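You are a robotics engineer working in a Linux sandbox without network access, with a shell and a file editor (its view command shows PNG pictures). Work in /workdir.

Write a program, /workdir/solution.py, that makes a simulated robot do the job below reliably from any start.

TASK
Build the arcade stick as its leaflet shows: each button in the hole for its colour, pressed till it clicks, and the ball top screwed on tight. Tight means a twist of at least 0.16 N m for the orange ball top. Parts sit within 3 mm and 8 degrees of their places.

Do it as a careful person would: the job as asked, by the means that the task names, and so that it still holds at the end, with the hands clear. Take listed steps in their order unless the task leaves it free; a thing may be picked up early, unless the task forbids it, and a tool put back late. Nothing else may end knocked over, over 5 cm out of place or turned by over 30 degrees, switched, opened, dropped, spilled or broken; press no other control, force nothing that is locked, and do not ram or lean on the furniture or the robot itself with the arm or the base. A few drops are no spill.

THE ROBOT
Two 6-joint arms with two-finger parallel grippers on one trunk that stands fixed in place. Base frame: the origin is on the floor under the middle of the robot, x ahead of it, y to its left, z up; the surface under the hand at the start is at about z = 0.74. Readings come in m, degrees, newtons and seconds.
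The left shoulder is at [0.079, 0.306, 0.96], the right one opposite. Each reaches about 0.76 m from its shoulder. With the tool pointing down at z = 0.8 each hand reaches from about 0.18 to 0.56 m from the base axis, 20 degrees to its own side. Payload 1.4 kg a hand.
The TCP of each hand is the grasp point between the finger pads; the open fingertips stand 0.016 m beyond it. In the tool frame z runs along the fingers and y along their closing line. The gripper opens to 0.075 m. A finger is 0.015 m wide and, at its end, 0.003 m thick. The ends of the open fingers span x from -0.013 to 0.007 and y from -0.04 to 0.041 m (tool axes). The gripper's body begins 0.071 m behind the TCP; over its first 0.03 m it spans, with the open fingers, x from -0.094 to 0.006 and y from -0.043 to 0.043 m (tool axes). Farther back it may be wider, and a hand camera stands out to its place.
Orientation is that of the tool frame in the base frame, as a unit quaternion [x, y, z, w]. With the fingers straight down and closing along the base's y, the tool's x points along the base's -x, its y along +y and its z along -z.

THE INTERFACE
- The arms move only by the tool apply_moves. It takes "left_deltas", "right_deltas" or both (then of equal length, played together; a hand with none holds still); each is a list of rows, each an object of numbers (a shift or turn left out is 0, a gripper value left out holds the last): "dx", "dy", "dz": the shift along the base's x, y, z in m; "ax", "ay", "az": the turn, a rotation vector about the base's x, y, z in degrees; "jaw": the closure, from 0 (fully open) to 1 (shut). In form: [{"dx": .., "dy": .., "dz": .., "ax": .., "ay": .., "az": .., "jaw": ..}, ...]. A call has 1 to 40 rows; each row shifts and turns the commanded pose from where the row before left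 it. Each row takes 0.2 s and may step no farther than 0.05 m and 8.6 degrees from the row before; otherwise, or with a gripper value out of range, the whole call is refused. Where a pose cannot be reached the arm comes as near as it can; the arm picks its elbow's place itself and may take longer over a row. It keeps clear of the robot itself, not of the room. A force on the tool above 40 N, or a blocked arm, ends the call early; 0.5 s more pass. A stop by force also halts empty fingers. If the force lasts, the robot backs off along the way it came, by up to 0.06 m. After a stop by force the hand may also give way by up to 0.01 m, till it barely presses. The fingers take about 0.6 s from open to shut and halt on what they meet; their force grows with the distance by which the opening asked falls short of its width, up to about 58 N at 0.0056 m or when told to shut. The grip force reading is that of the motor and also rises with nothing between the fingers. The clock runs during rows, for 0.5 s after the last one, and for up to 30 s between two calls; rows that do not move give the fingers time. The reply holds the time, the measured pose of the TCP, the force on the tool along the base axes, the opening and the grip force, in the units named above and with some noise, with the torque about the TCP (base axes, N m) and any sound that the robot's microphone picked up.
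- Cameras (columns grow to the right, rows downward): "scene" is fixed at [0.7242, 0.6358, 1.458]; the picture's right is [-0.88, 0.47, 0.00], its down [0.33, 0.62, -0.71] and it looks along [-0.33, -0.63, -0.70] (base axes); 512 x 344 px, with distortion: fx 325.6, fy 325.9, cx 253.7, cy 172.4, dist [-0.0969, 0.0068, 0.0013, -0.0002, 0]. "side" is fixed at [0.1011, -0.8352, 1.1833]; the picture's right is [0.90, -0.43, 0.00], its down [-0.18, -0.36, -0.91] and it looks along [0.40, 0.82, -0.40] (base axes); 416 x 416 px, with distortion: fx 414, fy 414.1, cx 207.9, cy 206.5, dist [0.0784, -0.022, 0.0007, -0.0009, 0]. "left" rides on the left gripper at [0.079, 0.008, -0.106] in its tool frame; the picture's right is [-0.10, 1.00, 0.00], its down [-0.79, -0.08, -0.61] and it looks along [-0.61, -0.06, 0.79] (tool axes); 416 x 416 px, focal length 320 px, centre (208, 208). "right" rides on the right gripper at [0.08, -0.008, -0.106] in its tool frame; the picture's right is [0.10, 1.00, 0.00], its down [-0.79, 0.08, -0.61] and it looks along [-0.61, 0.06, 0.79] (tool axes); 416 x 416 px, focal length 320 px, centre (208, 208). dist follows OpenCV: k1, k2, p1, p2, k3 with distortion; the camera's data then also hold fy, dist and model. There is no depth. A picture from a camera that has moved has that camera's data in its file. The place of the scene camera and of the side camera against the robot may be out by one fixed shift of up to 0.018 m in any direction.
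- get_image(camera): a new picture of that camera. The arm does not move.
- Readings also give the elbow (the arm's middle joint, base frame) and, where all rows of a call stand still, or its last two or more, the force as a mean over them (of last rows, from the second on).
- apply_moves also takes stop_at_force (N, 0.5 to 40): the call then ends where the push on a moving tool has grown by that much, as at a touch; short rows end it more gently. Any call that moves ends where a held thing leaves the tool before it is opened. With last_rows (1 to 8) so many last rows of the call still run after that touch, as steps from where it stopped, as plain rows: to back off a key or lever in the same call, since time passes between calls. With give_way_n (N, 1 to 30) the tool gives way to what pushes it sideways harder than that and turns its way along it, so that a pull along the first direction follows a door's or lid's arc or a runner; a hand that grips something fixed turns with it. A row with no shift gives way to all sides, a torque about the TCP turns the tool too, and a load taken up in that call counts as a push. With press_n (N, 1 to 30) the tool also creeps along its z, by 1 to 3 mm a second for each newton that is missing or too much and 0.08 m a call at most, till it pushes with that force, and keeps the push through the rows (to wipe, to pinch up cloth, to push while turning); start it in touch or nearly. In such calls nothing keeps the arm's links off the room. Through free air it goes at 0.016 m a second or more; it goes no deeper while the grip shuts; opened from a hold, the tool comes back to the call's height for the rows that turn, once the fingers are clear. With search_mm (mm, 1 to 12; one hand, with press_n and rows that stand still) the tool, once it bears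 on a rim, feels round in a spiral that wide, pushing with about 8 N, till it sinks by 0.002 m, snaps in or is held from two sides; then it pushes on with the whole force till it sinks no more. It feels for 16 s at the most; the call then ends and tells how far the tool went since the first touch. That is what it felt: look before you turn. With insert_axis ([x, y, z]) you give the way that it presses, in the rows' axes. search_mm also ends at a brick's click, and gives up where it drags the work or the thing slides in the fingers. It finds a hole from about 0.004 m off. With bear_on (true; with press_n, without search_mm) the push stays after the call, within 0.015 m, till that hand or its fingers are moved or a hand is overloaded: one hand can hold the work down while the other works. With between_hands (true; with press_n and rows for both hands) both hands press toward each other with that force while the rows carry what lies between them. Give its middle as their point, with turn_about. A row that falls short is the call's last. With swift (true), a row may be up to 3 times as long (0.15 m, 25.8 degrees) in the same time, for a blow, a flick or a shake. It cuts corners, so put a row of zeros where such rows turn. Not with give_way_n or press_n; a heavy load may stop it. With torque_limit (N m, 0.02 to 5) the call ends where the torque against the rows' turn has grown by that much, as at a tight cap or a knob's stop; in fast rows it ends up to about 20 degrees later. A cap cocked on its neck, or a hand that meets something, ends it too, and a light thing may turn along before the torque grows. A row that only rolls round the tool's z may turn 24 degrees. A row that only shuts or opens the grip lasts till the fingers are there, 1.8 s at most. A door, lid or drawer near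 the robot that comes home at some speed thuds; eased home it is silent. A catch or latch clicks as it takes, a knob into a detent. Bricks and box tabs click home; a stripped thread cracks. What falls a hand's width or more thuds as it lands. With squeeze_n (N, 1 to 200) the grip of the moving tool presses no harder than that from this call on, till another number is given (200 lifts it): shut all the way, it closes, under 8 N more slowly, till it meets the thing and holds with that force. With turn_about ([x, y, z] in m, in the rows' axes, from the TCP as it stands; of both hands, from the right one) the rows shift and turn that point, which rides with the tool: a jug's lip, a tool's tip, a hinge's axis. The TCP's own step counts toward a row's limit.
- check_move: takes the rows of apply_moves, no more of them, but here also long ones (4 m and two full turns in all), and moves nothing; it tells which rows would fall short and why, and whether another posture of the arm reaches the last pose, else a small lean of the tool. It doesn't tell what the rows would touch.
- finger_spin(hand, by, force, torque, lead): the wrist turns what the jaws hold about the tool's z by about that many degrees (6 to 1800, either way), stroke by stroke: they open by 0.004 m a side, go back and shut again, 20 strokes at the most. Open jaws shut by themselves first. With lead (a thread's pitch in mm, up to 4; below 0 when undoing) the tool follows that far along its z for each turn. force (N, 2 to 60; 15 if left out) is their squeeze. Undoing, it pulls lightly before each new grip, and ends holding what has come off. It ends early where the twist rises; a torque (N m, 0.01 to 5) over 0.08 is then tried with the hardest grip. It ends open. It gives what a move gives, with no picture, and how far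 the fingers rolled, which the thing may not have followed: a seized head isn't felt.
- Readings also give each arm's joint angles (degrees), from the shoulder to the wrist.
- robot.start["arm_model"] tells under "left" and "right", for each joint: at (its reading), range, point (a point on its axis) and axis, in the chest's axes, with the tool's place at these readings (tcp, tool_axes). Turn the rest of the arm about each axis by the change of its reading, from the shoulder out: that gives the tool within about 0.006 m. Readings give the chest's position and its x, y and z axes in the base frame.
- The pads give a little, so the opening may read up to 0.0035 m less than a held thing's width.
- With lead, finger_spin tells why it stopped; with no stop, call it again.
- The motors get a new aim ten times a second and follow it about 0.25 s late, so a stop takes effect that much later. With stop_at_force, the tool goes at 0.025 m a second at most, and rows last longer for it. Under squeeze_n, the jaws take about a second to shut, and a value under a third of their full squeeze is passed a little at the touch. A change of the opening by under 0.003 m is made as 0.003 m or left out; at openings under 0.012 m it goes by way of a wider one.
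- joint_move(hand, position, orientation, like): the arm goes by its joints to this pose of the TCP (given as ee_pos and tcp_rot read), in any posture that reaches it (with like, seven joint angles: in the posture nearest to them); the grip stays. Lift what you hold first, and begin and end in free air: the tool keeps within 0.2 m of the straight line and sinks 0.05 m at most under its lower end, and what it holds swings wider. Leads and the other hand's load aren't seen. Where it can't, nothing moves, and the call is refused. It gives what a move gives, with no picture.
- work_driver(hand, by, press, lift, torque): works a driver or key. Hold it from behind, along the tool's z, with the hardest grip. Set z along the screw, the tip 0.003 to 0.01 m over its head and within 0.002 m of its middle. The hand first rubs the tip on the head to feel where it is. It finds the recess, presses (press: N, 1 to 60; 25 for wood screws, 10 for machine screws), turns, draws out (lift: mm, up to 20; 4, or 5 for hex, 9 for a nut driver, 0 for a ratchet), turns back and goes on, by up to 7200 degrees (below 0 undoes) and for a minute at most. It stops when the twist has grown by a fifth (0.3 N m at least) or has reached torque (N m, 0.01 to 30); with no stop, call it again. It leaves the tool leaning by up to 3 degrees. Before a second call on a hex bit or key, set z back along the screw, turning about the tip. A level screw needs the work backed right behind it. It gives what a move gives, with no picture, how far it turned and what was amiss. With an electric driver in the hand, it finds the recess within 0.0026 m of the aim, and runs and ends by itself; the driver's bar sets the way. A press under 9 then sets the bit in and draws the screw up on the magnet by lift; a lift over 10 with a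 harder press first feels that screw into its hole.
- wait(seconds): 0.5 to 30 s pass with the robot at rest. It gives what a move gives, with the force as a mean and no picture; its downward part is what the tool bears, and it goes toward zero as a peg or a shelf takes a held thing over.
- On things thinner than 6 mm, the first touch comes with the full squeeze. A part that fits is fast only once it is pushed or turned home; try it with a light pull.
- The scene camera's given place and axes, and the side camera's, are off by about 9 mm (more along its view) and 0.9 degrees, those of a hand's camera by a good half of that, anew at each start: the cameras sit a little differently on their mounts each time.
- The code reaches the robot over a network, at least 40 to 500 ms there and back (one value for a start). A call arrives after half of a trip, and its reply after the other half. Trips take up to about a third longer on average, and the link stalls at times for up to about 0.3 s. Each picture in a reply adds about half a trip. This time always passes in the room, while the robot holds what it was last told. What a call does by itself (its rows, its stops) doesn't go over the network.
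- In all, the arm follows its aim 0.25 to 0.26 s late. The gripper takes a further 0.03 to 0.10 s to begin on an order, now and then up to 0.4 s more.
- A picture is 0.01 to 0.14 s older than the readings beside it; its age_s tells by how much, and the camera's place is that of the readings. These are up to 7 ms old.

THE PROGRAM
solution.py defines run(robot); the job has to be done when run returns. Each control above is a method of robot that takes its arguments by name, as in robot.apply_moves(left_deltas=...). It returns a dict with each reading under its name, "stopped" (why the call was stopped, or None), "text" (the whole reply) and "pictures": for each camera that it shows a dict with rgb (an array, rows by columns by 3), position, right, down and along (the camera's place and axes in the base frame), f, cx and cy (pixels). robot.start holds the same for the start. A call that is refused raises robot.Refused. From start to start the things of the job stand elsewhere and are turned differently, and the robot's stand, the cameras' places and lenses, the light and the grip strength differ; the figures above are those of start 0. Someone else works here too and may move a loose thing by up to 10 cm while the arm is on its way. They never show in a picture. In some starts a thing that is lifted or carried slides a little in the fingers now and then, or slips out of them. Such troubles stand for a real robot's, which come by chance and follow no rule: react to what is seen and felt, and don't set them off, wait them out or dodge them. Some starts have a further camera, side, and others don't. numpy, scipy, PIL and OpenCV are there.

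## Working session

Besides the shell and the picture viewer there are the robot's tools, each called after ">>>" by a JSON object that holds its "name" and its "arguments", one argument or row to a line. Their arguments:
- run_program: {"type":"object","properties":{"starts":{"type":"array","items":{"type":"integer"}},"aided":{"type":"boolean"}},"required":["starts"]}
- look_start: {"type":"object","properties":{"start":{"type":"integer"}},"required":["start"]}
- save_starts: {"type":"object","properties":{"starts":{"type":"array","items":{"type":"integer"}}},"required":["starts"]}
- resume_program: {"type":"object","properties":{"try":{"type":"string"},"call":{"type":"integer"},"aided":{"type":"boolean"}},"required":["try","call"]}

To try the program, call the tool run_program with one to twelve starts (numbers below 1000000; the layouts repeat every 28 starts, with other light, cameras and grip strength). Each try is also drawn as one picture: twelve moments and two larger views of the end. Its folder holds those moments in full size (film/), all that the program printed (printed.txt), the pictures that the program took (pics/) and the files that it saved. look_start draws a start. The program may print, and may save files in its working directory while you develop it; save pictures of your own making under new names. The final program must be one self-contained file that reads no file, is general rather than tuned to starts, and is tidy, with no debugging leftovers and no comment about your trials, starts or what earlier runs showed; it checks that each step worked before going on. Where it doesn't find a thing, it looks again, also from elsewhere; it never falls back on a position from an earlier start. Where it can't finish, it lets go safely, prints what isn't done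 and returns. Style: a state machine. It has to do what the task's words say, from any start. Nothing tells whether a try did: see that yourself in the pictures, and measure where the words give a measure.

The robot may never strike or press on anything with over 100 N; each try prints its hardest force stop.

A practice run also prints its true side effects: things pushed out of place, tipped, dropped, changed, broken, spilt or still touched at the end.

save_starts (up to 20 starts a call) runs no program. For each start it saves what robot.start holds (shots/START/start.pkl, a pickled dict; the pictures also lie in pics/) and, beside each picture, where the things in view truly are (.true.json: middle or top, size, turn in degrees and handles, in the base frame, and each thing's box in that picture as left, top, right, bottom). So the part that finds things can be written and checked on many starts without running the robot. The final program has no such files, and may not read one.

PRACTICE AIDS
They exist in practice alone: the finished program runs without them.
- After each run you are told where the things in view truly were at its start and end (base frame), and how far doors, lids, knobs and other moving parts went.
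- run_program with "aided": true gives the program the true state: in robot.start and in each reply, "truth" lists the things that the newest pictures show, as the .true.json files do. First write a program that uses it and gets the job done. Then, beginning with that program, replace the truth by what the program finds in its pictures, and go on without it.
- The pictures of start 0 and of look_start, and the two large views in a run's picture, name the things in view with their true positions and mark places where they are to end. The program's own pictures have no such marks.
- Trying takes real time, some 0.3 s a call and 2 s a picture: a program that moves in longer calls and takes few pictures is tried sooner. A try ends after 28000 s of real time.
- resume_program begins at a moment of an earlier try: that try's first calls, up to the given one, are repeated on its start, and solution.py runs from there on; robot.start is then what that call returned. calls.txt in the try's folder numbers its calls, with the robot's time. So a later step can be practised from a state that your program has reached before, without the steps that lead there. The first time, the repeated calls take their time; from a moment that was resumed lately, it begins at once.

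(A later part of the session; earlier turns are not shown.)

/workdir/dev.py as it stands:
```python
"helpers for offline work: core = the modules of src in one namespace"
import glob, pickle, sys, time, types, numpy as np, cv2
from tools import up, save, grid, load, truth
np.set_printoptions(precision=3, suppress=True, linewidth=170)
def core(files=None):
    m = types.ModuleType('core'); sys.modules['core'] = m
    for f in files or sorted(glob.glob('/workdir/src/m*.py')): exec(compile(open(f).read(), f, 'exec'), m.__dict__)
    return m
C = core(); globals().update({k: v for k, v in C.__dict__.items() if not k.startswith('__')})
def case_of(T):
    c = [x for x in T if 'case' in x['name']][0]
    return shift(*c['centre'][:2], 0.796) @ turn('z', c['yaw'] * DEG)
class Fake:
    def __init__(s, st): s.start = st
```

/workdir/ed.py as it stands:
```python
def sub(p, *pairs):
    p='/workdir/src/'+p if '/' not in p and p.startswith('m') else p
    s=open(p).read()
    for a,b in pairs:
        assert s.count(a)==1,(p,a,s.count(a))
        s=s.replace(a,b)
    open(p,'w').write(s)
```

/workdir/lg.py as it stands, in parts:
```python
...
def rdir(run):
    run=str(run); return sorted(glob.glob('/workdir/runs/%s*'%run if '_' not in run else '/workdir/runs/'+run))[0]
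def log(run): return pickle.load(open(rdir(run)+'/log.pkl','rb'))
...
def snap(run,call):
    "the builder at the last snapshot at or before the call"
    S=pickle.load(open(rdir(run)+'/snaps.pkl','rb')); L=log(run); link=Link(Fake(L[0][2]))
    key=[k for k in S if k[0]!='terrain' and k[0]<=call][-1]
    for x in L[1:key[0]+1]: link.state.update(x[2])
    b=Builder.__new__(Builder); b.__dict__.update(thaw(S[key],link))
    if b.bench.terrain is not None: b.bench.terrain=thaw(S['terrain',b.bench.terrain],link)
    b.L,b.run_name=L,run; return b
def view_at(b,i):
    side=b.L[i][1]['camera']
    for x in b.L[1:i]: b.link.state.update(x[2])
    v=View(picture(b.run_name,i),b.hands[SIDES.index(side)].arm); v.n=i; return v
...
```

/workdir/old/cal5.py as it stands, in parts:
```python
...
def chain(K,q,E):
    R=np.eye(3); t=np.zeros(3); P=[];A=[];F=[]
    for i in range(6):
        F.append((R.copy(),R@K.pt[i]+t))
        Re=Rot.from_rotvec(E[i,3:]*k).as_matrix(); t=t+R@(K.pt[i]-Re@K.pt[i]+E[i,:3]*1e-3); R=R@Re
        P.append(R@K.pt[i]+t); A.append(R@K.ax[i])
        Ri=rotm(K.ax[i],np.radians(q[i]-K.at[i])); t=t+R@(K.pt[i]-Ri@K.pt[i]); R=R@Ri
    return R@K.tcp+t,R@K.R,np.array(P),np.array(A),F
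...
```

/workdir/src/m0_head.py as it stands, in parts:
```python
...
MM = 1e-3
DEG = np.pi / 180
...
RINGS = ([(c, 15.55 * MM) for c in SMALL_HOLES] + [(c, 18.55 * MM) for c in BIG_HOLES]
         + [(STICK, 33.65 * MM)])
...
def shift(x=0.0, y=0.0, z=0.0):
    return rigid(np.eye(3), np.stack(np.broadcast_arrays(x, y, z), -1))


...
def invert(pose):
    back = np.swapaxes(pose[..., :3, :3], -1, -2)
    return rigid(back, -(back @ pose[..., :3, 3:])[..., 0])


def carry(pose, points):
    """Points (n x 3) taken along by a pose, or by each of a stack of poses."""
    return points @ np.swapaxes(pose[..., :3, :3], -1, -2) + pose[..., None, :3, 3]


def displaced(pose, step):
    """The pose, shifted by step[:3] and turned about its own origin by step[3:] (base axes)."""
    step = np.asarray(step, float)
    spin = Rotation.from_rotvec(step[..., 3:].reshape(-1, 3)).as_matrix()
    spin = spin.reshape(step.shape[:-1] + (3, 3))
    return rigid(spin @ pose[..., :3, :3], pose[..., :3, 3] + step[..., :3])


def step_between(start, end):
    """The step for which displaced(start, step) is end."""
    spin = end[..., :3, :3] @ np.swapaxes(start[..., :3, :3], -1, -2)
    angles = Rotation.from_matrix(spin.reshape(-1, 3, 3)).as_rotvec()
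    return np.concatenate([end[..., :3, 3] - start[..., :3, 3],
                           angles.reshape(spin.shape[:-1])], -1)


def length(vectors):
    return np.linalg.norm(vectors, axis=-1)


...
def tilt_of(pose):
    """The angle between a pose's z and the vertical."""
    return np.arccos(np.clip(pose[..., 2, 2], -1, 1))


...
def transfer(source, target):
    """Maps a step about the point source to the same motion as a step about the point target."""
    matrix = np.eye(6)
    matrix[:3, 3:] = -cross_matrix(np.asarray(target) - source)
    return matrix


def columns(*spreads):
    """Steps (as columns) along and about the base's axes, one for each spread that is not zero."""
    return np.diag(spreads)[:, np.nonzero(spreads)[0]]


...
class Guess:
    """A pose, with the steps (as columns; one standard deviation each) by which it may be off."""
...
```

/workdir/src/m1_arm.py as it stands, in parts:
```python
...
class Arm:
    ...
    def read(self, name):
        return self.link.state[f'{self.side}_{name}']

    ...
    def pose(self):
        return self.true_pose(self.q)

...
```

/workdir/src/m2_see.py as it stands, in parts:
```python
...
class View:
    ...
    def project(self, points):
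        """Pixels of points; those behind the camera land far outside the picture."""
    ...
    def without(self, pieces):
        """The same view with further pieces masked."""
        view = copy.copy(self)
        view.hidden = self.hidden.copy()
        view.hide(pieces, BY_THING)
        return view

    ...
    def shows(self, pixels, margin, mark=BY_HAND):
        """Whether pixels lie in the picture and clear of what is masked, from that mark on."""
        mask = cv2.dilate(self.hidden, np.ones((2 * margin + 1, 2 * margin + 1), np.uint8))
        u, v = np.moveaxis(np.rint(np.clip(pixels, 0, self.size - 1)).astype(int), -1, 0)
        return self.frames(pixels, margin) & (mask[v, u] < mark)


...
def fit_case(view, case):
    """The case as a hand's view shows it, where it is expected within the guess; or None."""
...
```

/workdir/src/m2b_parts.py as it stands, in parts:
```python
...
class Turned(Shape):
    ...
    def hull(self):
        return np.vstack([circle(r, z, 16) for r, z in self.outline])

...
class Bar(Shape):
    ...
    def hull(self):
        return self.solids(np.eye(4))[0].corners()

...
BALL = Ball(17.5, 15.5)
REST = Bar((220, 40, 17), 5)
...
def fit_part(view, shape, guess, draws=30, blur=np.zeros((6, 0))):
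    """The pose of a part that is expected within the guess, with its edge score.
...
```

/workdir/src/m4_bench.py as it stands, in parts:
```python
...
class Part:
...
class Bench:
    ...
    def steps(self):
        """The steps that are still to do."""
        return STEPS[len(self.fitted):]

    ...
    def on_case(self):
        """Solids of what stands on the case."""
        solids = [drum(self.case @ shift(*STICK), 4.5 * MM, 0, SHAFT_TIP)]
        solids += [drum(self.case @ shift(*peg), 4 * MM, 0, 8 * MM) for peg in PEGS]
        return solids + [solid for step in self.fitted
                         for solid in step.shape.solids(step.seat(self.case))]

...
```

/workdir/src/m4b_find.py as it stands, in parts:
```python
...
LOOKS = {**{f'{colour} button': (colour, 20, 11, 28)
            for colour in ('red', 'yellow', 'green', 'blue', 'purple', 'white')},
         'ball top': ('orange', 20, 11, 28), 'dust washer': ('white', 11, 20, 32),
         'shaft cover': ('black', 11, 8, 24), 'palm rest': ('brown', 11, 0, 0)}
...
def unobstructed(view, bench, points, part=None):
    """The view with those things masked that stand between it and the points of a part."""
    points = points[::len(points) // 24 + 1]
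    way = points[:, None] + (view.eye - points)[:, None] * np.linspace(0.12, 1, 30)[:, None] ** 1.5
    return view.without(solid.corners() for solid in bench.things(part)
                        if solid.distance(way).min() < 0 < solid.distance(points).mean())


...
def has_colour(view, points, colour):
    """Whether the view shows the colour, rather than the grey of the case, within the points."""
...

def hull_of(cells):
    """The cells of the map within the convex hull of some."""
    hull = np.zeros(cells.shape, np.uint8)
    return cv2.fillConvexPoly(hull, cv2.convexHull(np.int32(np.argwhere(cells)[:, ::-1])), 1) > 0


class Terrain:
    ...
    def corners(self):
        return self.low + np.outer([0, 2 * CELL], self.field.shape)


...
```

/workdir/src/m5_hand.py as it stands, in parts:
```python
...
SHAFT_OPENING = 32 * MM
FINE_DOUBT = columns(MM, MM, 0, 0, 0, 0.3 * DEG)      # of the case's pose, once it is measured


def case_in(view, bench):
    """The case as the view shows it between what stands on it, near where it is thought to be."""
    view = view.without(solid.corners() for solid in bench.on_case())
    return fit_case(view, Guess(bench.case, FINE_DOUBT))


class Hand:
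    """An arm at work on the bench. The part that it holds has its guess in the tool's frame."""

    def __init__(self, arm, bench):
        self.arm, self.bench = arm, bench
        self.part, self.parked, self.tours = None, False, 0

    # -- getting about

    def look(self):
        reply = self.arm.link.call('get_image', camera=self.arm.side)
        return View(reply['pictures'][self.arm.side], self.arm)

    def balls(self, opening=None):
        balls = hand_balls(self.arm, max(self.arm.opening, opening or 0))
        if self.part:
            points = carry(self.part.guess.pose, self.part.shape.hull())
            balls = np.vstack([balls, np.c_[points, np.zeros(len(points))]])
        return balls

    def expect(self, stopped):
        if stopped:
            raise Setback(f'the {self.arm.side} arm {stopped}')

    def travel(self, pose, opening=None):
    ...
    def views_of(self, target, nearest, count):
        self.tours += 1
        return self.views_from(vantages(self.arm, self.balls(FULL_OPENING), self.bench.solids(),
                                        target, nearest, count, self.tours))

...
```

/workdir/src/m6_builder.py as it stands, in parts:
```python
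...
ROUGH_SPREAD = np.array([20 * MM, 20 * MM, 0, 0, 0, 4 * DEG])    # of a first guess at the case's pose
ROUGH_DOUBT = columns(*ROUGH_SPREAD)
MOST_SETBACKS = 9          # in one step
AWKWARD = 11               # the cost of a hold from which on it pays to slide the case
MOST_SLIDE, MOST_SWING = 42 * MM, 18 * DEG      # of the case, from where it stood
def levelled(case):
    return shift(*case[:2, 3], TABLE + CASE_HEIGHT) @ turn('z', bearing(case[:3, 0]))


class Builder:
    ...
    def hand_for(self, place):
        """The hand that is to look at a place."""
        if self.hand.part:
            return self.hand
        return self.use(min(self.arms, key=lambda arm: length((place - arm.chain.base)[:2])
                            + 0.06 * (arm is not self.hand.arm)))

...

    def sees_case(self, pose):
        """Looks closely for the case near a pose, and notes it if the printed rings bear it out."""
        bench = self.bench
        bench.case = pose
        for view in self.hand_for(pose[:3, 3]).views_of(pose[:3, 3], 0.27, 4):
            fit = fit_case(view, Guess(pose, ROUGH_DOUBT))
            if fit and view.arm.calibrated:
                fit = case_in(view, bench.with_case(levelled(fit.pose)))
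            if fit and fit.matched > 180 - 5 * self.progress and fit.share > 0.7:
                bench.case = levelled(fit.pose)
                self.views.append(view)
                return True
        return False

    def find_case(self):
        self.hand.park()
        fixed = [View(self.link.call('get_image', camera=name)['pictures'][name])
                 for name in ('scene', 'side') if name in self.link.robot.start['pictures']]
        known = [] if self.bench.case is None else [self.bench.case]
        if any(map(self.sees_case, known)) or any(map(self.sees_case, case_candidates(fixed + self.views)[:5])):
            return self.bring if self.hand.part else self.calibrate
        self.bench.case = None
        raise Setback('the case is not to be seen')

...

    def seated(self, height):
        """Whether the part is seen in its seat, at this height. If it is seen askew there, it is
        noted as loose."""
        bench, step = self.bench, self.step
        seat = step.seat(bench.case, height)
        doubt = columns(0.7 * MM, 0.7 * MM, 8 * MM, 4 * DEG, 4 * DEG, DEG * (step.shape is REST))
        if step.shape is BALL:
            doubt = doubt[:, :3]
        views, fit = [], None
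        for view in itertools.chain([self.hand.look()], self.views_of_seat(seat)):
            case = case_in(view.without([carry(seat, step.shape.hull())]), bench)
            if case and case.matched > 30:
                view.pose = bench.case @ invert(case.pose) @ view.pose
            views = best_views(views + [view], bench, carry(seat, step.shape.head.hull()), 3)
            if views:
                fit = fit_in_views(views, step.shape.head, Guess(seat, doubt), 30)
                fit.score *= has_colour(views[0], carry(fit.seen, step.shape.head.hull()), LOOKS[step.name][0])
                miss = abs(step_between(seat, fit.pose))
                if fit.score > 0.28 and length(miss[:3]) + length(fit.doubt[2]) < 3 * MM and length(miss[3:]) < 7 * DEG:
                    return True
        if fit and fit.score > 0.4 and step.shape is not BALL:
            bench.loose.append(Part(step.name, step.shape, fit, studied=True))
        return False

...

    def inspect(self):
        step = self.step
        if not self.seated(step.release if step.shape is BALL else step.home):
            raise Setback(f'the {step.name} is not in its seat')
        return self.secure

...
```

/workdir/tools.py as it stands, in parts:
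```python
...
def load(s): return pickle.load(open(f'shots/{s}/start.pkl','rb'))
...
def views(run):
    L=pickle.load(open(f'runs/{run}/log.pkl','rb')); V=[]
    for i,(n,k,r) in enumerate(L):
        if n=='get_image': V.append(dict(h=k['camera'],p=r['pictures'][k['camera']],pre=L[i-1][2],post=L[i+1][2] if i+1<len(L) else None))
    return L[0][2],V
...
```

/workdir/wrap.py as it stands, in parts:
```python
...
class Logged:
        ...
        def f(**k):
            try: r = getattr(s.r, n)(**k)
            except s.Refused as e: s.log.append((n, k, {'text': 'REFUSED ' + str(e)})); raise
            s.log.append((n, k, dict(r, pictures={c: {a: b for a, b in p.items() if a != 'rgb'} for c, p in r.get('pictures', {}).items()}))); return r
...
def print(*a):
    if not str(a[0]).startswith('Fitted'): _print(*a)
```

```bash
cd /workdir; python3 - <<'E'
from ed import sub
s=open('src/m6_builder.py').read()
a=s.index("    def seated(self, height):"); b=s.index("    def inspect(self):")
s=s[:a]+'''    def seated(self, height):
        """Whether the part is seen in its seat, at this height. If it is seen askew there, it is
        noted as loose."""
        step, fits = self.step, []
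        seat = step.seat(self.bench.case, height)
        for view in itertools.chain([self.hand.look()], self.views_of_seat(seat)):
            home, askew = fit_at_seat(view, self.bench, step, height)
            if home:
                return True
            fits += filter(None, [askew])
        if len(fits) > 1 and step.shape is not BALL:
            self.bench.loose.append(Part(step.name, step.shape, max(fits, key=lambda fit: fit.score), True))
        return False

    def views_of_seat(self, seat):
        yield from self.hand_for(seat[:3, 3]).views_of(seat[:3, 3], 0.17, 3)

'''+s[b:]
a=s.index("    def sees_case(self, pose):"); b=s.index("    def find_case(self):")
s=s[:a]+'''    def sees_case(self, pose):
        """Looks closely for the case near a pose, and notes it if the printed rings bear it out."""
        self.bench.case, steps = pose, []
        for view in self.hand_for(pose[:3, 3]).views_of(pose[:3, 3], 0.27, 4):
            fit = fit_case(view, Guess(pose, ROUGH_DOUBT))
            if fit and fit.matched > 180 - 4 * self.progress and fit.share > 0.7 - 0.012 * self.progress:
                if self.bench.terrain and length(carry(fit.pose, RING_MIDDLES) - carry(pose, RING_MIDDLES)).max() < 2 * MM:
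                    return True
                steps.append(step_between(pose, levelled(fit.pose)))
                self.views.append(view)
                if not view.arm.calibrated:
                    break
        if steps:
            self.bench.case = levelled(displaced(pose, np.median(steps, 0)))
        return bool(steps)

'''+s[b:]
s=s.replace("ROUGH_DOUBT = columns(*ROUGH_SPREAD)\n","ROUGH_DOUBT = columns(*ROUGH_SPREAD)\nRING_MIDDLES = np.array([(*middle, 0) for middle, _ in RINGS])\n")
open('src/m6_builder.py','w').write(s)
sub('m5_hand.py',("""FINE_DOUBT = columns(MM, MM, 0, 0, 0, 0.3 * DEG)      # of the case's pose, once it is measured


def case_in(view, bench):
    \"\"\"The case as the view shows it between what stands on it, near where it is thought to be.\"\"\"
    view = view.without(solid.corners() for solid in bench.on_case())
    return fit_case(view, Guess(bench.case, FINE_DOUBT))
""",""))
sub('m4b_find.py',("""def hull_of(cells):""",'''def case_in(view, bench):
    """The case as the view shows it between what stands on it, near where it is thought to be."""
    view = view.without(solid.corners() for solid in bench.on_case())
    return fit_case(view, Guess(bench.case, columns(MM, MM, 0, 0, 0, 0.3 * DEG)))


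def fit_at_seat(view, bench, step, height):
    """Whether the view shows a part in its seat at a height; if not, how it hangs above it, if so."""
    head, seat = step.shape.head, step.seat(bench.case, height)
    points = carry(seat, head.hull())
    case = case_in(view.without([points]), bench)
    if case is None or not view.shows(view.project(points), 2).mean() > 0.3:
        return False, None
    there, swing = step.seat(case.pose, height), DEG * (head is REST)
    view = unobstructed(view, bench, points)
    play = columns(*np.full(3, 0.6 * MM if case.matched > 40 else 1.2 * MM), 0, 0, swing / 2)
    home = fit_part(view, head, Guess(there, play), draws=4)
    raised = shift(z=(step.rims[0] - height) / 2) @ there
    tilts = transfer(carry(raised, head.middle[None])[0], raised[:3, 3]) @ columns(0, 0, 0, 5 * DEG, 5 * DEG, swing)
    slack = np.c_[columns(0.8 * MM, 0.8 * MM, (step.rims[0] - height) / 3, 0, 0, 0), tilts[:, :3 * (head is not BALL)]]
    askew = fit_part(view, head, Guess(raised, slack), draws=60)
    for fit in (home, askew):
        fit.score *= has_colour(view, carry(fit.seen, head.hull()), LOOKS[step.name][0])
    if home.score > max(0.28, askew.score - 0.12) and home.surprise < 4:
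        return True, None
    askew.pose = bench.case @ invert(case.pose) @ askew.pose
    return False, askew if askew.score > 0.4 else None


def hull_of(cells):'''))
E
cat > t27.py <<'E'
from lg import *
run=sys.argv[1]; L=log(run); rec=[]
_f=C.fit_part
def fp(*a,**k): f=_f(*a,**k); rec.append((a[0],a[1],f,f.score)); return f
C.fit_part=fp; ims=[]
for i in sorted({d['i'] for d in pickle.load(open(rdir(run)+'/fits.pkl','rb')) if d['state'] in('inspect',)}):
    b=snap(run,i-1); v=view_at(b,i); st=b.step; rec.clear(); r=fit_at_seat(v,b.bench,st,st.release if st.shape is BALL else st.home)
    print(i,st.name,r[0],['%.2f/%.1f z%.1f t%.0f'%(s,f.surprise,1e3*(f.pose[2,3]-0.796-st.home),tilt_of(f.pose)/DEG) for _,_,f,s in rec])
E
OMP_NUM_THREADS=1 python3 t27.py 026
```

```text
114 white button True ['0.64/1.7 z1.3 t0', '0.66/2.3 z2.6 t7']
136 purple button True ['0.52/2.0 z1.7 t0', '0.56/2.1 z1.8 t7']
161 red button True ['0.82/1.2 z1.6 t0', '0.83/1.7 z2.7 t4']
183 yellow button True ['0.63/1.5 z0.6 t0', '0.66/2.4 z1.7 t6']
185 yellow button True ['0.58/1.6 z1.1 t0', '0.63/1.9 z2.2 t2']
187 yellow button True ['0.80/1.7 z0.8 t0', '0.82/1.5 z1.7 t3']
220 yellow button True ['0.78/1.4 z1.0 t0', '0.79/1.4 z2.4 t2']
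222 yellow button True ['0.70/1.5 z0.8 t0', '0.70/1.5 z1.4 t1']
224 yellow button True ['0.64/2.0 z0.8 t0', '0.68/1.9 z1.4 t5']
227 yellow button True ['0.78/1.9 z0.8 t0', '0.76/1.4 z1.5 t2']
253 yellow button True ['0.84/1.3 z0.7 t0', '0.84/1.7 z1.5 t1']
277 green button True ['0.81/0.8 z0.8 t0', '0.81/1.4 z3.3 t0']
307 blue button True ['0.68/1.8 z0.5 t0', '0.69/1.9 z1.1 t5']
311 blue button True ['0.88/2.9 z1.9 t0', '0.88/2.2 z6.1 t3']
314 blue button True ['0.74/1.9 z0.8 t0', '0.78/1.5 z1.6 t4']
341 blue button True ['0.76/1.0 z0.0 t0', '0.78/1.5 z1.4 t3']
363 green button True ['0.76/1.3 z1.3 t0', '0.77/2.1 z4.5 t1']
365 green button True ['0.56/1.6 z1.0 t0', '0.65/1.9 z1.6 t4']
367 green button True ['0.66/1.2 z0.8 t1', '0.70/1.6 z1.5 t3']
369 green button True ['0.89/1.8 z1.3 t1', '0.89/1.8 z5.0 t3']
392 green button True ['0.68/1.3 z0.8 t0', '0.70/1.3 z2.4 t1']
394 green button True ['0.55/1.3 z0.4 t0', '0.58/2.8 z1.0 t6']
396 green button True ['0.73/1.6 z0.6 t0', '0.76/1.5 z1.3 t2']
398 green button True ['0.63/1.5 z0.8 t0', '0.62/1.5 z1.6 t3']
428 blue button True ['0.77/1.5 z1.2 t0', '0.79/3.0 z6.0 t3']
430 blue button False ['0.52/1.6 z0.7 t0', '0.66/2.3 z1.2 t8']
432 blue button True ['0.69/1.9 z0.7 t0', '0.69/1.6 z1.4 t2']
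```

```bash
cd /workdir && ls && wc -l src/*.py && cat gb.sh g2.py && cat wrap.py
```

```text
W.pkl
col.pkl
dev.py
e10.py
e11.py
e6.py
e7.py
e8.py
e9.py
ed.py
g1.py
g2.py
gb.sh
lab.py
lb.sh
lg.py
old
pics
runs
shots
solution.py
src
start0
sv.py
t1.py
t10.py
t11.py
t12.py
t13.py
t14.py
t15.py
t16.py
t17.py
t18.py
t19.py
t20.py
t21.py
t22.py
t23.py
t24.py
t25.py
t26.py
t27.py
t5.py
t6.py
t7.py
t8.py
t9.py
tools.py
v
wrap.py
   182 src/m0_head.py
   286 src/m1_arm.py
   328 src/m2_see.py
   249 src/m2b_parts.py
    70 src/m2c_search.py
   258 src/m3_plan.py
    93 src/m4_bench.py
   350 src/m4b_find.py
   304 src/m5_hand.py
   340 src/m6_builder.py
  2460 total
cd /workdir; cat src/m*.py wrap.py $1 > solution.py && python3 -c "import solution"
def main(R):
    b = Builder(R); b.run(); return b

import pickle, time, traceback, io, os
np.set_printoptions(precision=2, suppress=True, linewidth=170)
mm = lambda d: (np.array(d) * 1e3).round(1)
class Logged:
    def __init__(s, robot): s.r = robot; s.start = robot.start; s.Refused = robot.Refused; s.log = [('start', None, robot.start)]; s.off = 0
    def __getattr__(s, n):
        def f(**k):
            try: r = getattr(s.r, n)(**k)
            except s.Refused as e: s.log.append((n, k, {'text': 'REFUSED ' + str(e)})); raise
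            s.log.append((n, k, dict(r, pictures={c: {a: b for a, b in p.items() if a != 'rgb'} for c, p in r.get('pictures', {}).items()}))); return r
        return f
    def n(s): return len(s.log) - 1 + s.off
    def dump(s): pickle.dump(s.log, open('log.pkl', 'wb'))
def name_of(t):
    n = t['name']
    return n.replace('small ', '').replace('arcade ', '') if 'button' in n else next((k for k in ('shaft cover', 'dust washer', 'ball top', 'palm rest') if k in n), None)
SHARED = STEPS + [BIG_BUTTON, SMALL_BUTTON, COVER, WASHER, BALL, REST, BIG_BUTTON.head, SMALL_BUTTON.head]
class Pk(pickle.Pickler):
    def persistent_id(s, o):
        if isinstance(o, Link): return 'link'
        if isinstance(o, type) and o.__module__ == Link.__module__: return o.__name__
        if isinstance(o, (Step, Shape)): return next(k for k, x in enumerate(SHARED) if x is o)
class Up(pickle.Unpickler):
    def persistent_load(s, k): return s.link if k == 'link' else globals()[k] if isinstance(k, str) else SHARED[k]
def freeze(o): f = io.BytesIO(); Pk(f).dump(o); return f.getvalue()
def thaw(b, link): u = Up(io.BytesIO(b)); u.link = link; return u.load()
FITS, TRACE, SNAPS = [], [], {}
def note(*a): TRACE.append('%d %s' % (ROBOT.n(), ' '.join(map(str, a))))
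_look = Hand.look
def look(s): v = _look(s); v.n = ROBOT.n(); return v
Hand.look = look
_fit_part = fit_part
def fit_part(view, shape, guess, draws=30, blur=np.zeros((6, 0))):
    f = _fit_part(view, shape, guess, draws, blur)
    if STATE not in ('take_stock',): FITS.append(dict(i=getattr(view, 'n', 0), side=view.arm.side, state=STATE, pose=view.pose, tool=view.tool, opening=view.opening, shape=next(k for k, x in enumerate(SHARED) if x is shape), guess=(guess.pose, guess.doubt), blur=blur, draws=draws, fit=f.pose, doubt=f.doubt, seen=f.seen, score=f.score, surprise=f.surprise))
    return f
STATE = ''
_has = has_colour
def has_colour(view, points, colour):
    r = _has(view, points, colour)
    inside = cv2.fillConvexPoly(0 * view.hidden, cv2.convexHull(np.int32(view.project(points))), 1); around = cv2.dilate(inside, np.ones((25, 25))) - inside
    inside, around = (view.rgb[mask > view.hidden] for mask in (inside, around))
    if len(inside) and len(around): logs = np.log(np.median(inside, 0) + 8); note('   colour', colour, r, (logs[::2] - logs[1]).round(2), '%.2f' % (logs.mean() - np.log(np.percentile(around, 30) + 8)))
    return r
def traced(name):
    f = getattr(Builder, name)
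    def g(s):
        global STATE
        STATE = name; n0, t0, k0 = ROBOT.n(), time.time(), len(FITS)
        if name in ('choose', 'secure', 'recover', 'bring', 'plan') or name == 'take_stock':
            d = dict(s.__dict__, views=[]); tr = s.bench.terrain
            if tr is not None:
                if not hasattr(tr, 'key'): tr.key = len(SNAPS); SNAPS['terrain', tr.key] = freeze(tr)
                s.bench.terrain = tr.key
            SNAPS[n0, name] = freeze(d); s.bench.terrain = tr
        out = ''
        try: return f(s)
        except Exception as e: out = 'SETBACK ' + str(e)[:150]; raise
        finally:
            if name == 'plan' and s.transfer and not out: out = '%s cost %.1f lean %.0f %s' % (s.transfer.arm.side, s.transfer.cost, 180 - tilt_of(s.transfer.take) / DEG, 'direct' if s.transfer.spot is None else 'spot')
            if name == 'choose' and s.bench.steps: out = '=== ' + s.step.name + ' ' + out
            if ROBOT.n() > n0 or out: TRACE.append('%d-%d %s %.0fs %s %s' % (n0, ROBOT.n(), name, time.time() - t0, ' '.join('%.2f/%.1f' % (x['score'], x['surprise']) for x in FITS[k0:][-6:]), out))
    setattr(Builder, name, g)
for n in 'look_around find_case calibrate take_stock choose study plan make_room pick hand_over put_aside bring inspect secure press screw tick_off recover search finish'.split(): traced(n)
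def verdict(b):
    T = b.link.call('get_image', camera='scene').get('truth')
    if not T: return 'no truth'
    if 'side' in ROBOT.start['pictures']: T = T + b.link.call('get_image', camera='side')['truth']
    c = next(t for t in T if 'case' in t['name']); case = shift(*c['centre'][:2], 0.796) @ turn('z', c['yaw'] * DEG); bad = []; worst = 0
    for st in STEPS:
        want = st.seat(case)[:3, 3] + st.shape.height / 2 * UP
        L = [(length(t['centre'] - want), t['tilt']) for t in T if name_of(t) == st.name]
        d, tilt = min(L, default=(9, 0))
        if d > 0.0032 or min(tilt, 180 - tilt) > 6: bad.append('%s %.0f/%d' % (st.name, d * 1e3, tilt))
        else: worst = max(worst, d)
    return 'off: %s; worst of the rest %.1f' % (bad, worst * 1e3)
def run(robot):
    global ROBOT
    R = ROBOT = Logged(robot); t0 = time.time(); b = None
    try:
        b = main(R)
        print('calls', R.n(), 'clock %.0f' % b.link.state['clock'], 'real %.0f' % (time.time() - t0), 'setbacks', dict(b.setbacks), verdict(b))
    finally:
        R.dump(); pickle.dump(FITS, open('fits.pkl', 'wb')); pickle.dump(SNAPS, open('snaps.pkl', 'wb')); open('trace.txt', 'w').write('\n'.join(TRACE) + '\n')
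def resumed(R, run, call, name):
    S = pickle.load(open(f'/workdir/runs/{run}/snaps.pkl', 'rb')); first = pickle.load(open(f'/workdir/runs/{run}/log.pkl', 'rb'))[0][2]
    now = R.start; R.start = {**first, **now, 'pictures': first['pictures']}; R.log[0] = ('start', None, R.start); R.off = call
    b = Builder.__new__(Builder); link = Link(R); b.__dict__.update(thaw(S[call, name], link))
    if b.bench.terrain is not None: b.bench.terrain = thaw(S['terrain', b.bench.terrain], link); del b.bench.terrain.key
    return b
def go(b, state):
    first = b.look_around
    def once(): del b.look_around; return state
    b.look_around = once; b.run()
_print = print
def print(*a):
    if not str(a[0]).startswith('Fitted'): _print(*a)
```

```bash
cd /workdir && cat src/m6_builder.py
```

```text
# ---------------------------------------------------------------------------------------------
# The state machine

ROUGH_SPREAD = np.array([20 * MM, 20 * MM, 0, 0, 0, 4 * DEG])    # of a first guess at the case's pose
ROUGH_DOUBT = columns(*ROUGH_SPREAD)
RING_MIDDLES = np.array([(*middle, 0) for middle, _ in RINGS])
MOST_SETBACKS = 9          # in one step
AWKWARD = 11               # the cost of a hold from which on it pays to slide the case
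MOST_SLIDE, MOST_SWING = 42 * MM, 18 * DEG      # of the case, from where it stood


def levelled(case):
    return shift(*case[:2, 3], TABLE + CASE_HEIGHT) @ turn('z', bearing(case[:3, 0]))


class Builder:
    """Each state is a method that returns the next state."""

    def __init__(self, robot):
        self.link, self.bench = Link(robot), Bench()
        self.hands = [Hand(Arm(self.link, side), self.bench) for side in SIDES]
        self.hand = self.hands[0]          # the one at work
        self.views, self.surveys = [], 0
        self.home = None                   # where the case stood before it was slid
        self.part = self.transfer = self.focus = None
        self.touched = False               # whether the step's part has been brought to its seat
        self.setbacks, self.insertions, self.slides = Counter(), Counter(), Counter()

    def run(self):
        state = self.look_around
        while state:
            try:
                state = state()
            except (Setback, self.link.robot.Refused) as setback:
                print(f'Setback: {setback}.')
                self.setbacks[self.progress] += 1
                state = self.recover if self.setbacks[self.progress] <= MOST_SETBACKS else self.finish

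    @property
    def progress(self):
        return len(self.bench.fitted)

    @property
    def step(self):
        return self.bench.steps[0]

    @property
    def arms(self):
        """The arms, the one at work first."""
        return [hand.arm for hand in sorted(self.hands, key=lambda hand: hand is not self.hand)]

    def use(self, arm):
        """Puts an arm to work, with the other out of its way."""
        for hand in self.hands:
            if hand.arm is not arm:
                hand.park()
        self.hand = next(hand for hand in self.hands if hand.arm is arm)
        return self.hand

    def hand_for(self, place):
        """The hand that is to look at a place."""
        if self.hand.part:
            return self.hand
        return self.use(min(self.arms, key=lambda arm: length((place - arm.chain.base)[:2])
                            + 0.06 * (arm is not self.hand.arm)))

    # -- getting to know the scene

    def look_around(self):
        swing = (0, 12, -10)[self.surveys % 3]
        self.views = [view for arm in self.arms for view in self.use(arm).survey(swing)]
        self.surveys += 1
        return self.find_case

    def sees_case(self, pose):
        """Looks closely for the case near a pose, and notes it if the printed rings bear it out."""
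        self.bench.case, steps = pose, []
        for view in self.hand_for(pose[:3, 3]).views_of(pose[:3, 3], 0.27, 4):
            fit = fit_case(view, Guess(pose, ROUGH_DOUBT))
            if fit and fit.matched > 180 - 4 * self.progress and fit.share > 0.7 - 0.012 * self.progress:
                if self.bench.terrain and length(carry(fit.pose, RING_MIDDLES) - carry(pose, RING_MIDDLES)).max() < 2 * MM:
                    return True
                steps.append(step_between(pose, levelled(fit.pose)))
                self.views.append(view)
                if not view.arm.calibrated:
                    break
        if steps:
            self.bench.case = levelled(displaced(pose, np.median(steps, 0)))
        return bool(steps)

    def find_case(self):
        self.hand.park()
        fixed = [View(self.link.call('get_image', camera=name)['pictures'][name])
                 for name in ('scene', 'side') if name in self.link.robot.start['pictures']]
        known = [] if self.bench.case is None else [self.bench.case]
        if any(map(self.sees_case, known)) or any(map(self.sees_case, case_candidates(fixed + self.views)[:5])):
            return self.bring if self.hand.part else self.calibrate
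        self.bench.case = None
        raise Setback('the case is not to be seen')

    def calibrate(self):
        """Has each arm look at the case from many postures, and fits its errors to what it sees."""
        for arm in self.arms:
            rough, earlier = self.bench.case, [view for view in self.views if view.arm is arm]
            close = list(self.use(arm).views_of(rough[:3, 3], 0.2, 3 if arm.calibrated else 7))
            self.views += close
            if arm.calibrated:
                continue
            spread = ROUGH_SPREAD * (1e-3 if any(other.calibrated for other in self.arms) else 1)
            arm.sightings, arm.finger_fit = [], fit_fingers(arm, close + earlier[::4])
            for view in close + earlier:
                view.relocate()
                doubt = ROUGH_DOUBT / (1 + len(arm.sightings)) ** 2
                sighting = sight_case(view, Guess(self.bench.case, doubt))
                if sighting:
                    arm.sightings.append(sighting)
                    self.bench.case = arm.calibrate(rough, spread)
            if not arm.calibrated:
                raise Setback(f'the {arm.side} arm cannot be calibrated')
        for view in self.views:
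            view.relocate()
        return self.take_stock

    def take_stock(self):
        bench = self.bench
        bench.loose, bench.terrain = [], None
        find_parts(self.views, bench, bench.missing(), habit=0.1)
        bench.terrain = Terrain(self.views, bench)
        if bench.rack is None:
            bench.rack = next((part.place for part in bench.loose if part.shape is WASHER), None)
        return self.choose

    # -- fetching a part

    def choose(self):
        if not self.bench.steps:
            return self.finish
        seat = self.step.seat(self.bench.case)[:3, 3]
        parts = [part for part in self.bench.loose if part.name == self.step.name]
        if not parts:
            self.focus = seat
            raise Setback(f'the {self.step.name} is not to be seen')
        self.part = min(parts, key=lambda part: length(part.place - seat))
        self.focus = self.part.place
        return self.plan if self.part.studied else self.study

    def study(self):
        """Looks at the part from several sides, to see just how it lies."""
        part, shape = self.part, self.part.shape
        views = list(self.hand_for(part.place).views_of(part.place, 0.14 + shape.hull()[:, 0].max(),
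                                                        4 if shape is BALL else 2))
        fit = examine(views, self.bench, shape, part.place[:2], bearing(part.guess.pose[:3, 0]), 0.04, part)
        if fit is None or fit.score < 0.35:
            self.bench.loose.remove(part)
            raise Setback(f'the {part.name} is not where it was seen')
        part.guess, part.studied = fit, True
        hole = find_hole(views, self.bench, part.place) if shape is BALL else None
        if hole is not None:
            turned = shift(*part.place) @ turn('z', bearing(-hole)) @ turn('y', np.arccos(-hole[2]))
            part.guess = Guess(shape.resting(turned @ shift(*-shape.middle), ground(self.bench, part.place[:2])),
                               fit.doubt)
        return self.plan

    def plan(self):
        bench, step, part = self.bench, self.step, self.part
        if self.slides[self.progress] < 2 and self.awkward_steps():
            self.slides[self.progress] += 1
            return self.make_room
        tilt = tilt_of(part.guess.pose)
        self.transfer = plan_transfer(
            self.arms, step, part.guess.pose, step.seat(bench.case, step.release),
            lambda: spots_for(bench, part, lying=tilt > 100 * DEG), bench.solids(part),
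            direct=part.shape is not BALL or tilt < DEG)
        if self.transfer.cost == np.inf:
            bench.loose.remove(part)
            raise Setback(f'the {part.name} is out of reach')
        return self.pick

    def awkwardness(self, step, bench):
        """The cost of the harder end of a step: of taking its part, or of holding it at its seat."""
        part = self.part if step is self.step else next(
            (part for part in bench.loose if part.name == step.name), None)
        poses = [step.seat(bench.case, step.release)] + ([part.guess.pose] if part else [])
        return max(min(holding_costs(arm, step.shape, pose, bench.solids(part))[0].min()
                       for arm in self.arms) for pose in poses)

    def awkward_steps(self):
        """The steps for which the case had better stand elsewhere. As the ball will cover the
        shaft, the steps after it are thought of in time."""
        steps = {COVER: self.bench.steps, BALL: self.bench.steps, REST: []}.get(self.step.shape, [self.step])
        return [step for step in steps if self.awkwardness(step, self.bench) > AWKWARD]

    def make_room(self):
        """Slides the case a little, if that brings a part or its seat within reach."""
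        bench, steps = self.bench, self.awkward_steps()
        self.home = bench.case if self.home is None else self.home

        def cost(way):
            moved = bench.with_case(dragged(bench.case, way))
            step = step_between(self.home, moved.case)
            gap = min(moved.case_solid().distance(carry(part.guess.pose, part.shape.hull())).min()
                      for part in bench.loose)
            if way.any() and (length(step[:3]) > MOST_SLIDE or length(step[3:]) > MOST_SWING or gap < 6 * MM):
                return np.inf
            return (sum(min(self.awkwardness(step, moved), 30) for step in steps)
                    + length(way) / (20 * MM) + 6 * max(1 - gap / (20 * MM), 0) * way.any())

        way = min([np.zeros(3), *np.vstack([circle(far * MM, 0, 18) for far in (20, 30, 40)])], key=cost)
        handle = carry(bench.case, np.r_[STICK, 24 * MM][None])[0]
        touch = plan_touch(self.arms, handle, 6 * MM, SHAFT_OPENING, bench.solids())
        if not way.any() or touch is None:
            self.slides[self.progress] = 2
            return self.plan
        self.use(touch[0]).drag(touch[1], way)
        bench.case = dragged(bench.case, way)
        return self.plan if self.sees_case(bench.case) else self.look_around

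    def pick(self):
        self.use(self.transfer.arm).take(self.part, self.transfer.take)
        return self.bring if self.transfer.spot is None else self.hand_over

    def hand_over(self):
        """Sets the part down where it can be taken in a better way."""
        tool = plan_delivery(self.hand.arm, self.hand.part, self.transfer.spot, self.bench.solids())
        if tool is None:
            return self.put_aside
        self.hand.set_down(tool)
        return self.choose

    def put_aside(self):
        hand, bench = self.hand, self.bench
        for lying in (False, True):
            tool = plan_delivery(hand.arm, hand.part, spots_for(bench, hand.part, lying), bench.solids())
            if tool is not None:
                hand.set_down(tool)
                return self.choose
        raise Setback(f'there is no place for the {hand.part.name}')

    # -- fitting it

    def bring(self):
        hand, step = self.hand, self.step
        seat = step.seat(self.bench.case, step.release)
        tool = plan_delivery(hand.arm, hand.part, seat, self.bench.solids(), step.care)
        if tool is None or self.insertions[hand.part] >= 2:
            return self.put_aside
        self.insertions[hand.part] += 1
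        self.focus, self.touched = seat[:3, 3], True
        hand.insert(step, tool)
        return self.inspect

    def seated(self, height):
        """Whether the part is seen in its seat, at this height. If it is seen askew there, it is
        noted as loose."""
        step, fits = self.step, []
        seat = step.seat(self.bench.case, height)
        for view in itertools.chain([self.hand.look()], self.views_of_seat(seat)):
            home, askew = fit_at_seat(view, self.bench, step, height)
            if home:
                return True
            fits += filter(None, [askew])
        if len(fits) > 1 and step.shape is not BALL:
            self.bench.loose.append(Part(step.name, step.shape, max(fits, key=lambda fit: fit.score), True))
        return False

    def views_of_seat(self, seat):
        yield from self.hand_for(seat[:3, 3]).views_of(seat[:3, 3], 0.17, 3)

    def inspect(self):
        step = self.step
        if not self.seated(step.release if step.shape is BALL else step.home):
            raise Setback(f'the {step.name} is not in its seat')
        return self.secure

    def secure(self):
        return {BIG_BUTTON: self.press, SMALL_BUTTON: self.press, BALL: self.screw}.get(self.step.shape, self.tick_off)

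    def press(self):
        step = self.step
        cap = step.seat(self.bench.case)[:3, 3] + (step.shape.height + MM) * UP
        touch = plan_touch(self.arms, cap, FINGERTIP, 0, self.bench.solids())
        if touch is None or not self.use(touch[0]).press(touch[1]):
            raise Setback(f'the {step.name} has not clicked')
        return self.tick_off

    def screw(self):
        step = self.step
        centre = step.seat(self.bench.case, (step.home + step.release) / 2)[:3, 3] + BALL.middle
        plan = plan_stroke(self.arms, centre, BALL_OPENING, self.bench.solids())
        if plan is None:
            raise Setback('no arm can turn the ball top')
        self.use(plan[0]).screw(plan[1])
        if not self.seated(step.home):
            raise Setback('the ball top is not down on the shaft')
        return self.tick_off

    def tick_off(self):
        print(f'Fitted: {self.step.name}.')
        self.bench.fitted.append(self.step)
        self.touched = False
        return self.choose

    # -- when something has gone wrong

    def recover(self):
        """Gets the hand clear, and makes sure of the case."""
        hand = self.hand
        if hand.part and hand.has_lost():
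            self.focus = hand.arm.pose[:3, 3]
        hand.get_clear()
        if self.bench.terrain is None or self.bench.case is None or not self.sees_case(self.bench.case):
            return self.look_around
        return self.bring if hand.part else self.search

    def search(self):
        """Looks for a part that is missing: in its seat, round the place of the trouble, all over."""
        bench, step = self.bench, self.step
        if self.touched and step.name in bench.missing() and self.seated(step.release if step.shape is BALL else step.home):
            return self.secure
        if step.name in bench.missing():
            focus = np.r_[self.focus[:2], ground(bench, self.focus[:2])]
            find_parts(list(self.hand_for(focus).views_of(focus, 0.28, 4)), bench, bench.missing(), habit=0.04)
        return self.look_around if step.name in bench.missing() else self.choose

    def finish(self):
        """Sets down what is held, gets the hands out of the way and tells what is not done."""
        for action in (self.hand.get_clear, lambda: self.hand.part and self.put_aside(),
                       *(hand.park for hand in self.hands)):
            try:
                action()
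            except (Setback, self.link.robot.Refused) as setback:
                print(f'Setback: {setback}.')
        left = ', '.join(step.name for step in self.bench.steps)
        print(f'Not done: {left}.' if left else 'The arcade stick is built.')


def run(robot):
    Builder(robot).run()
```

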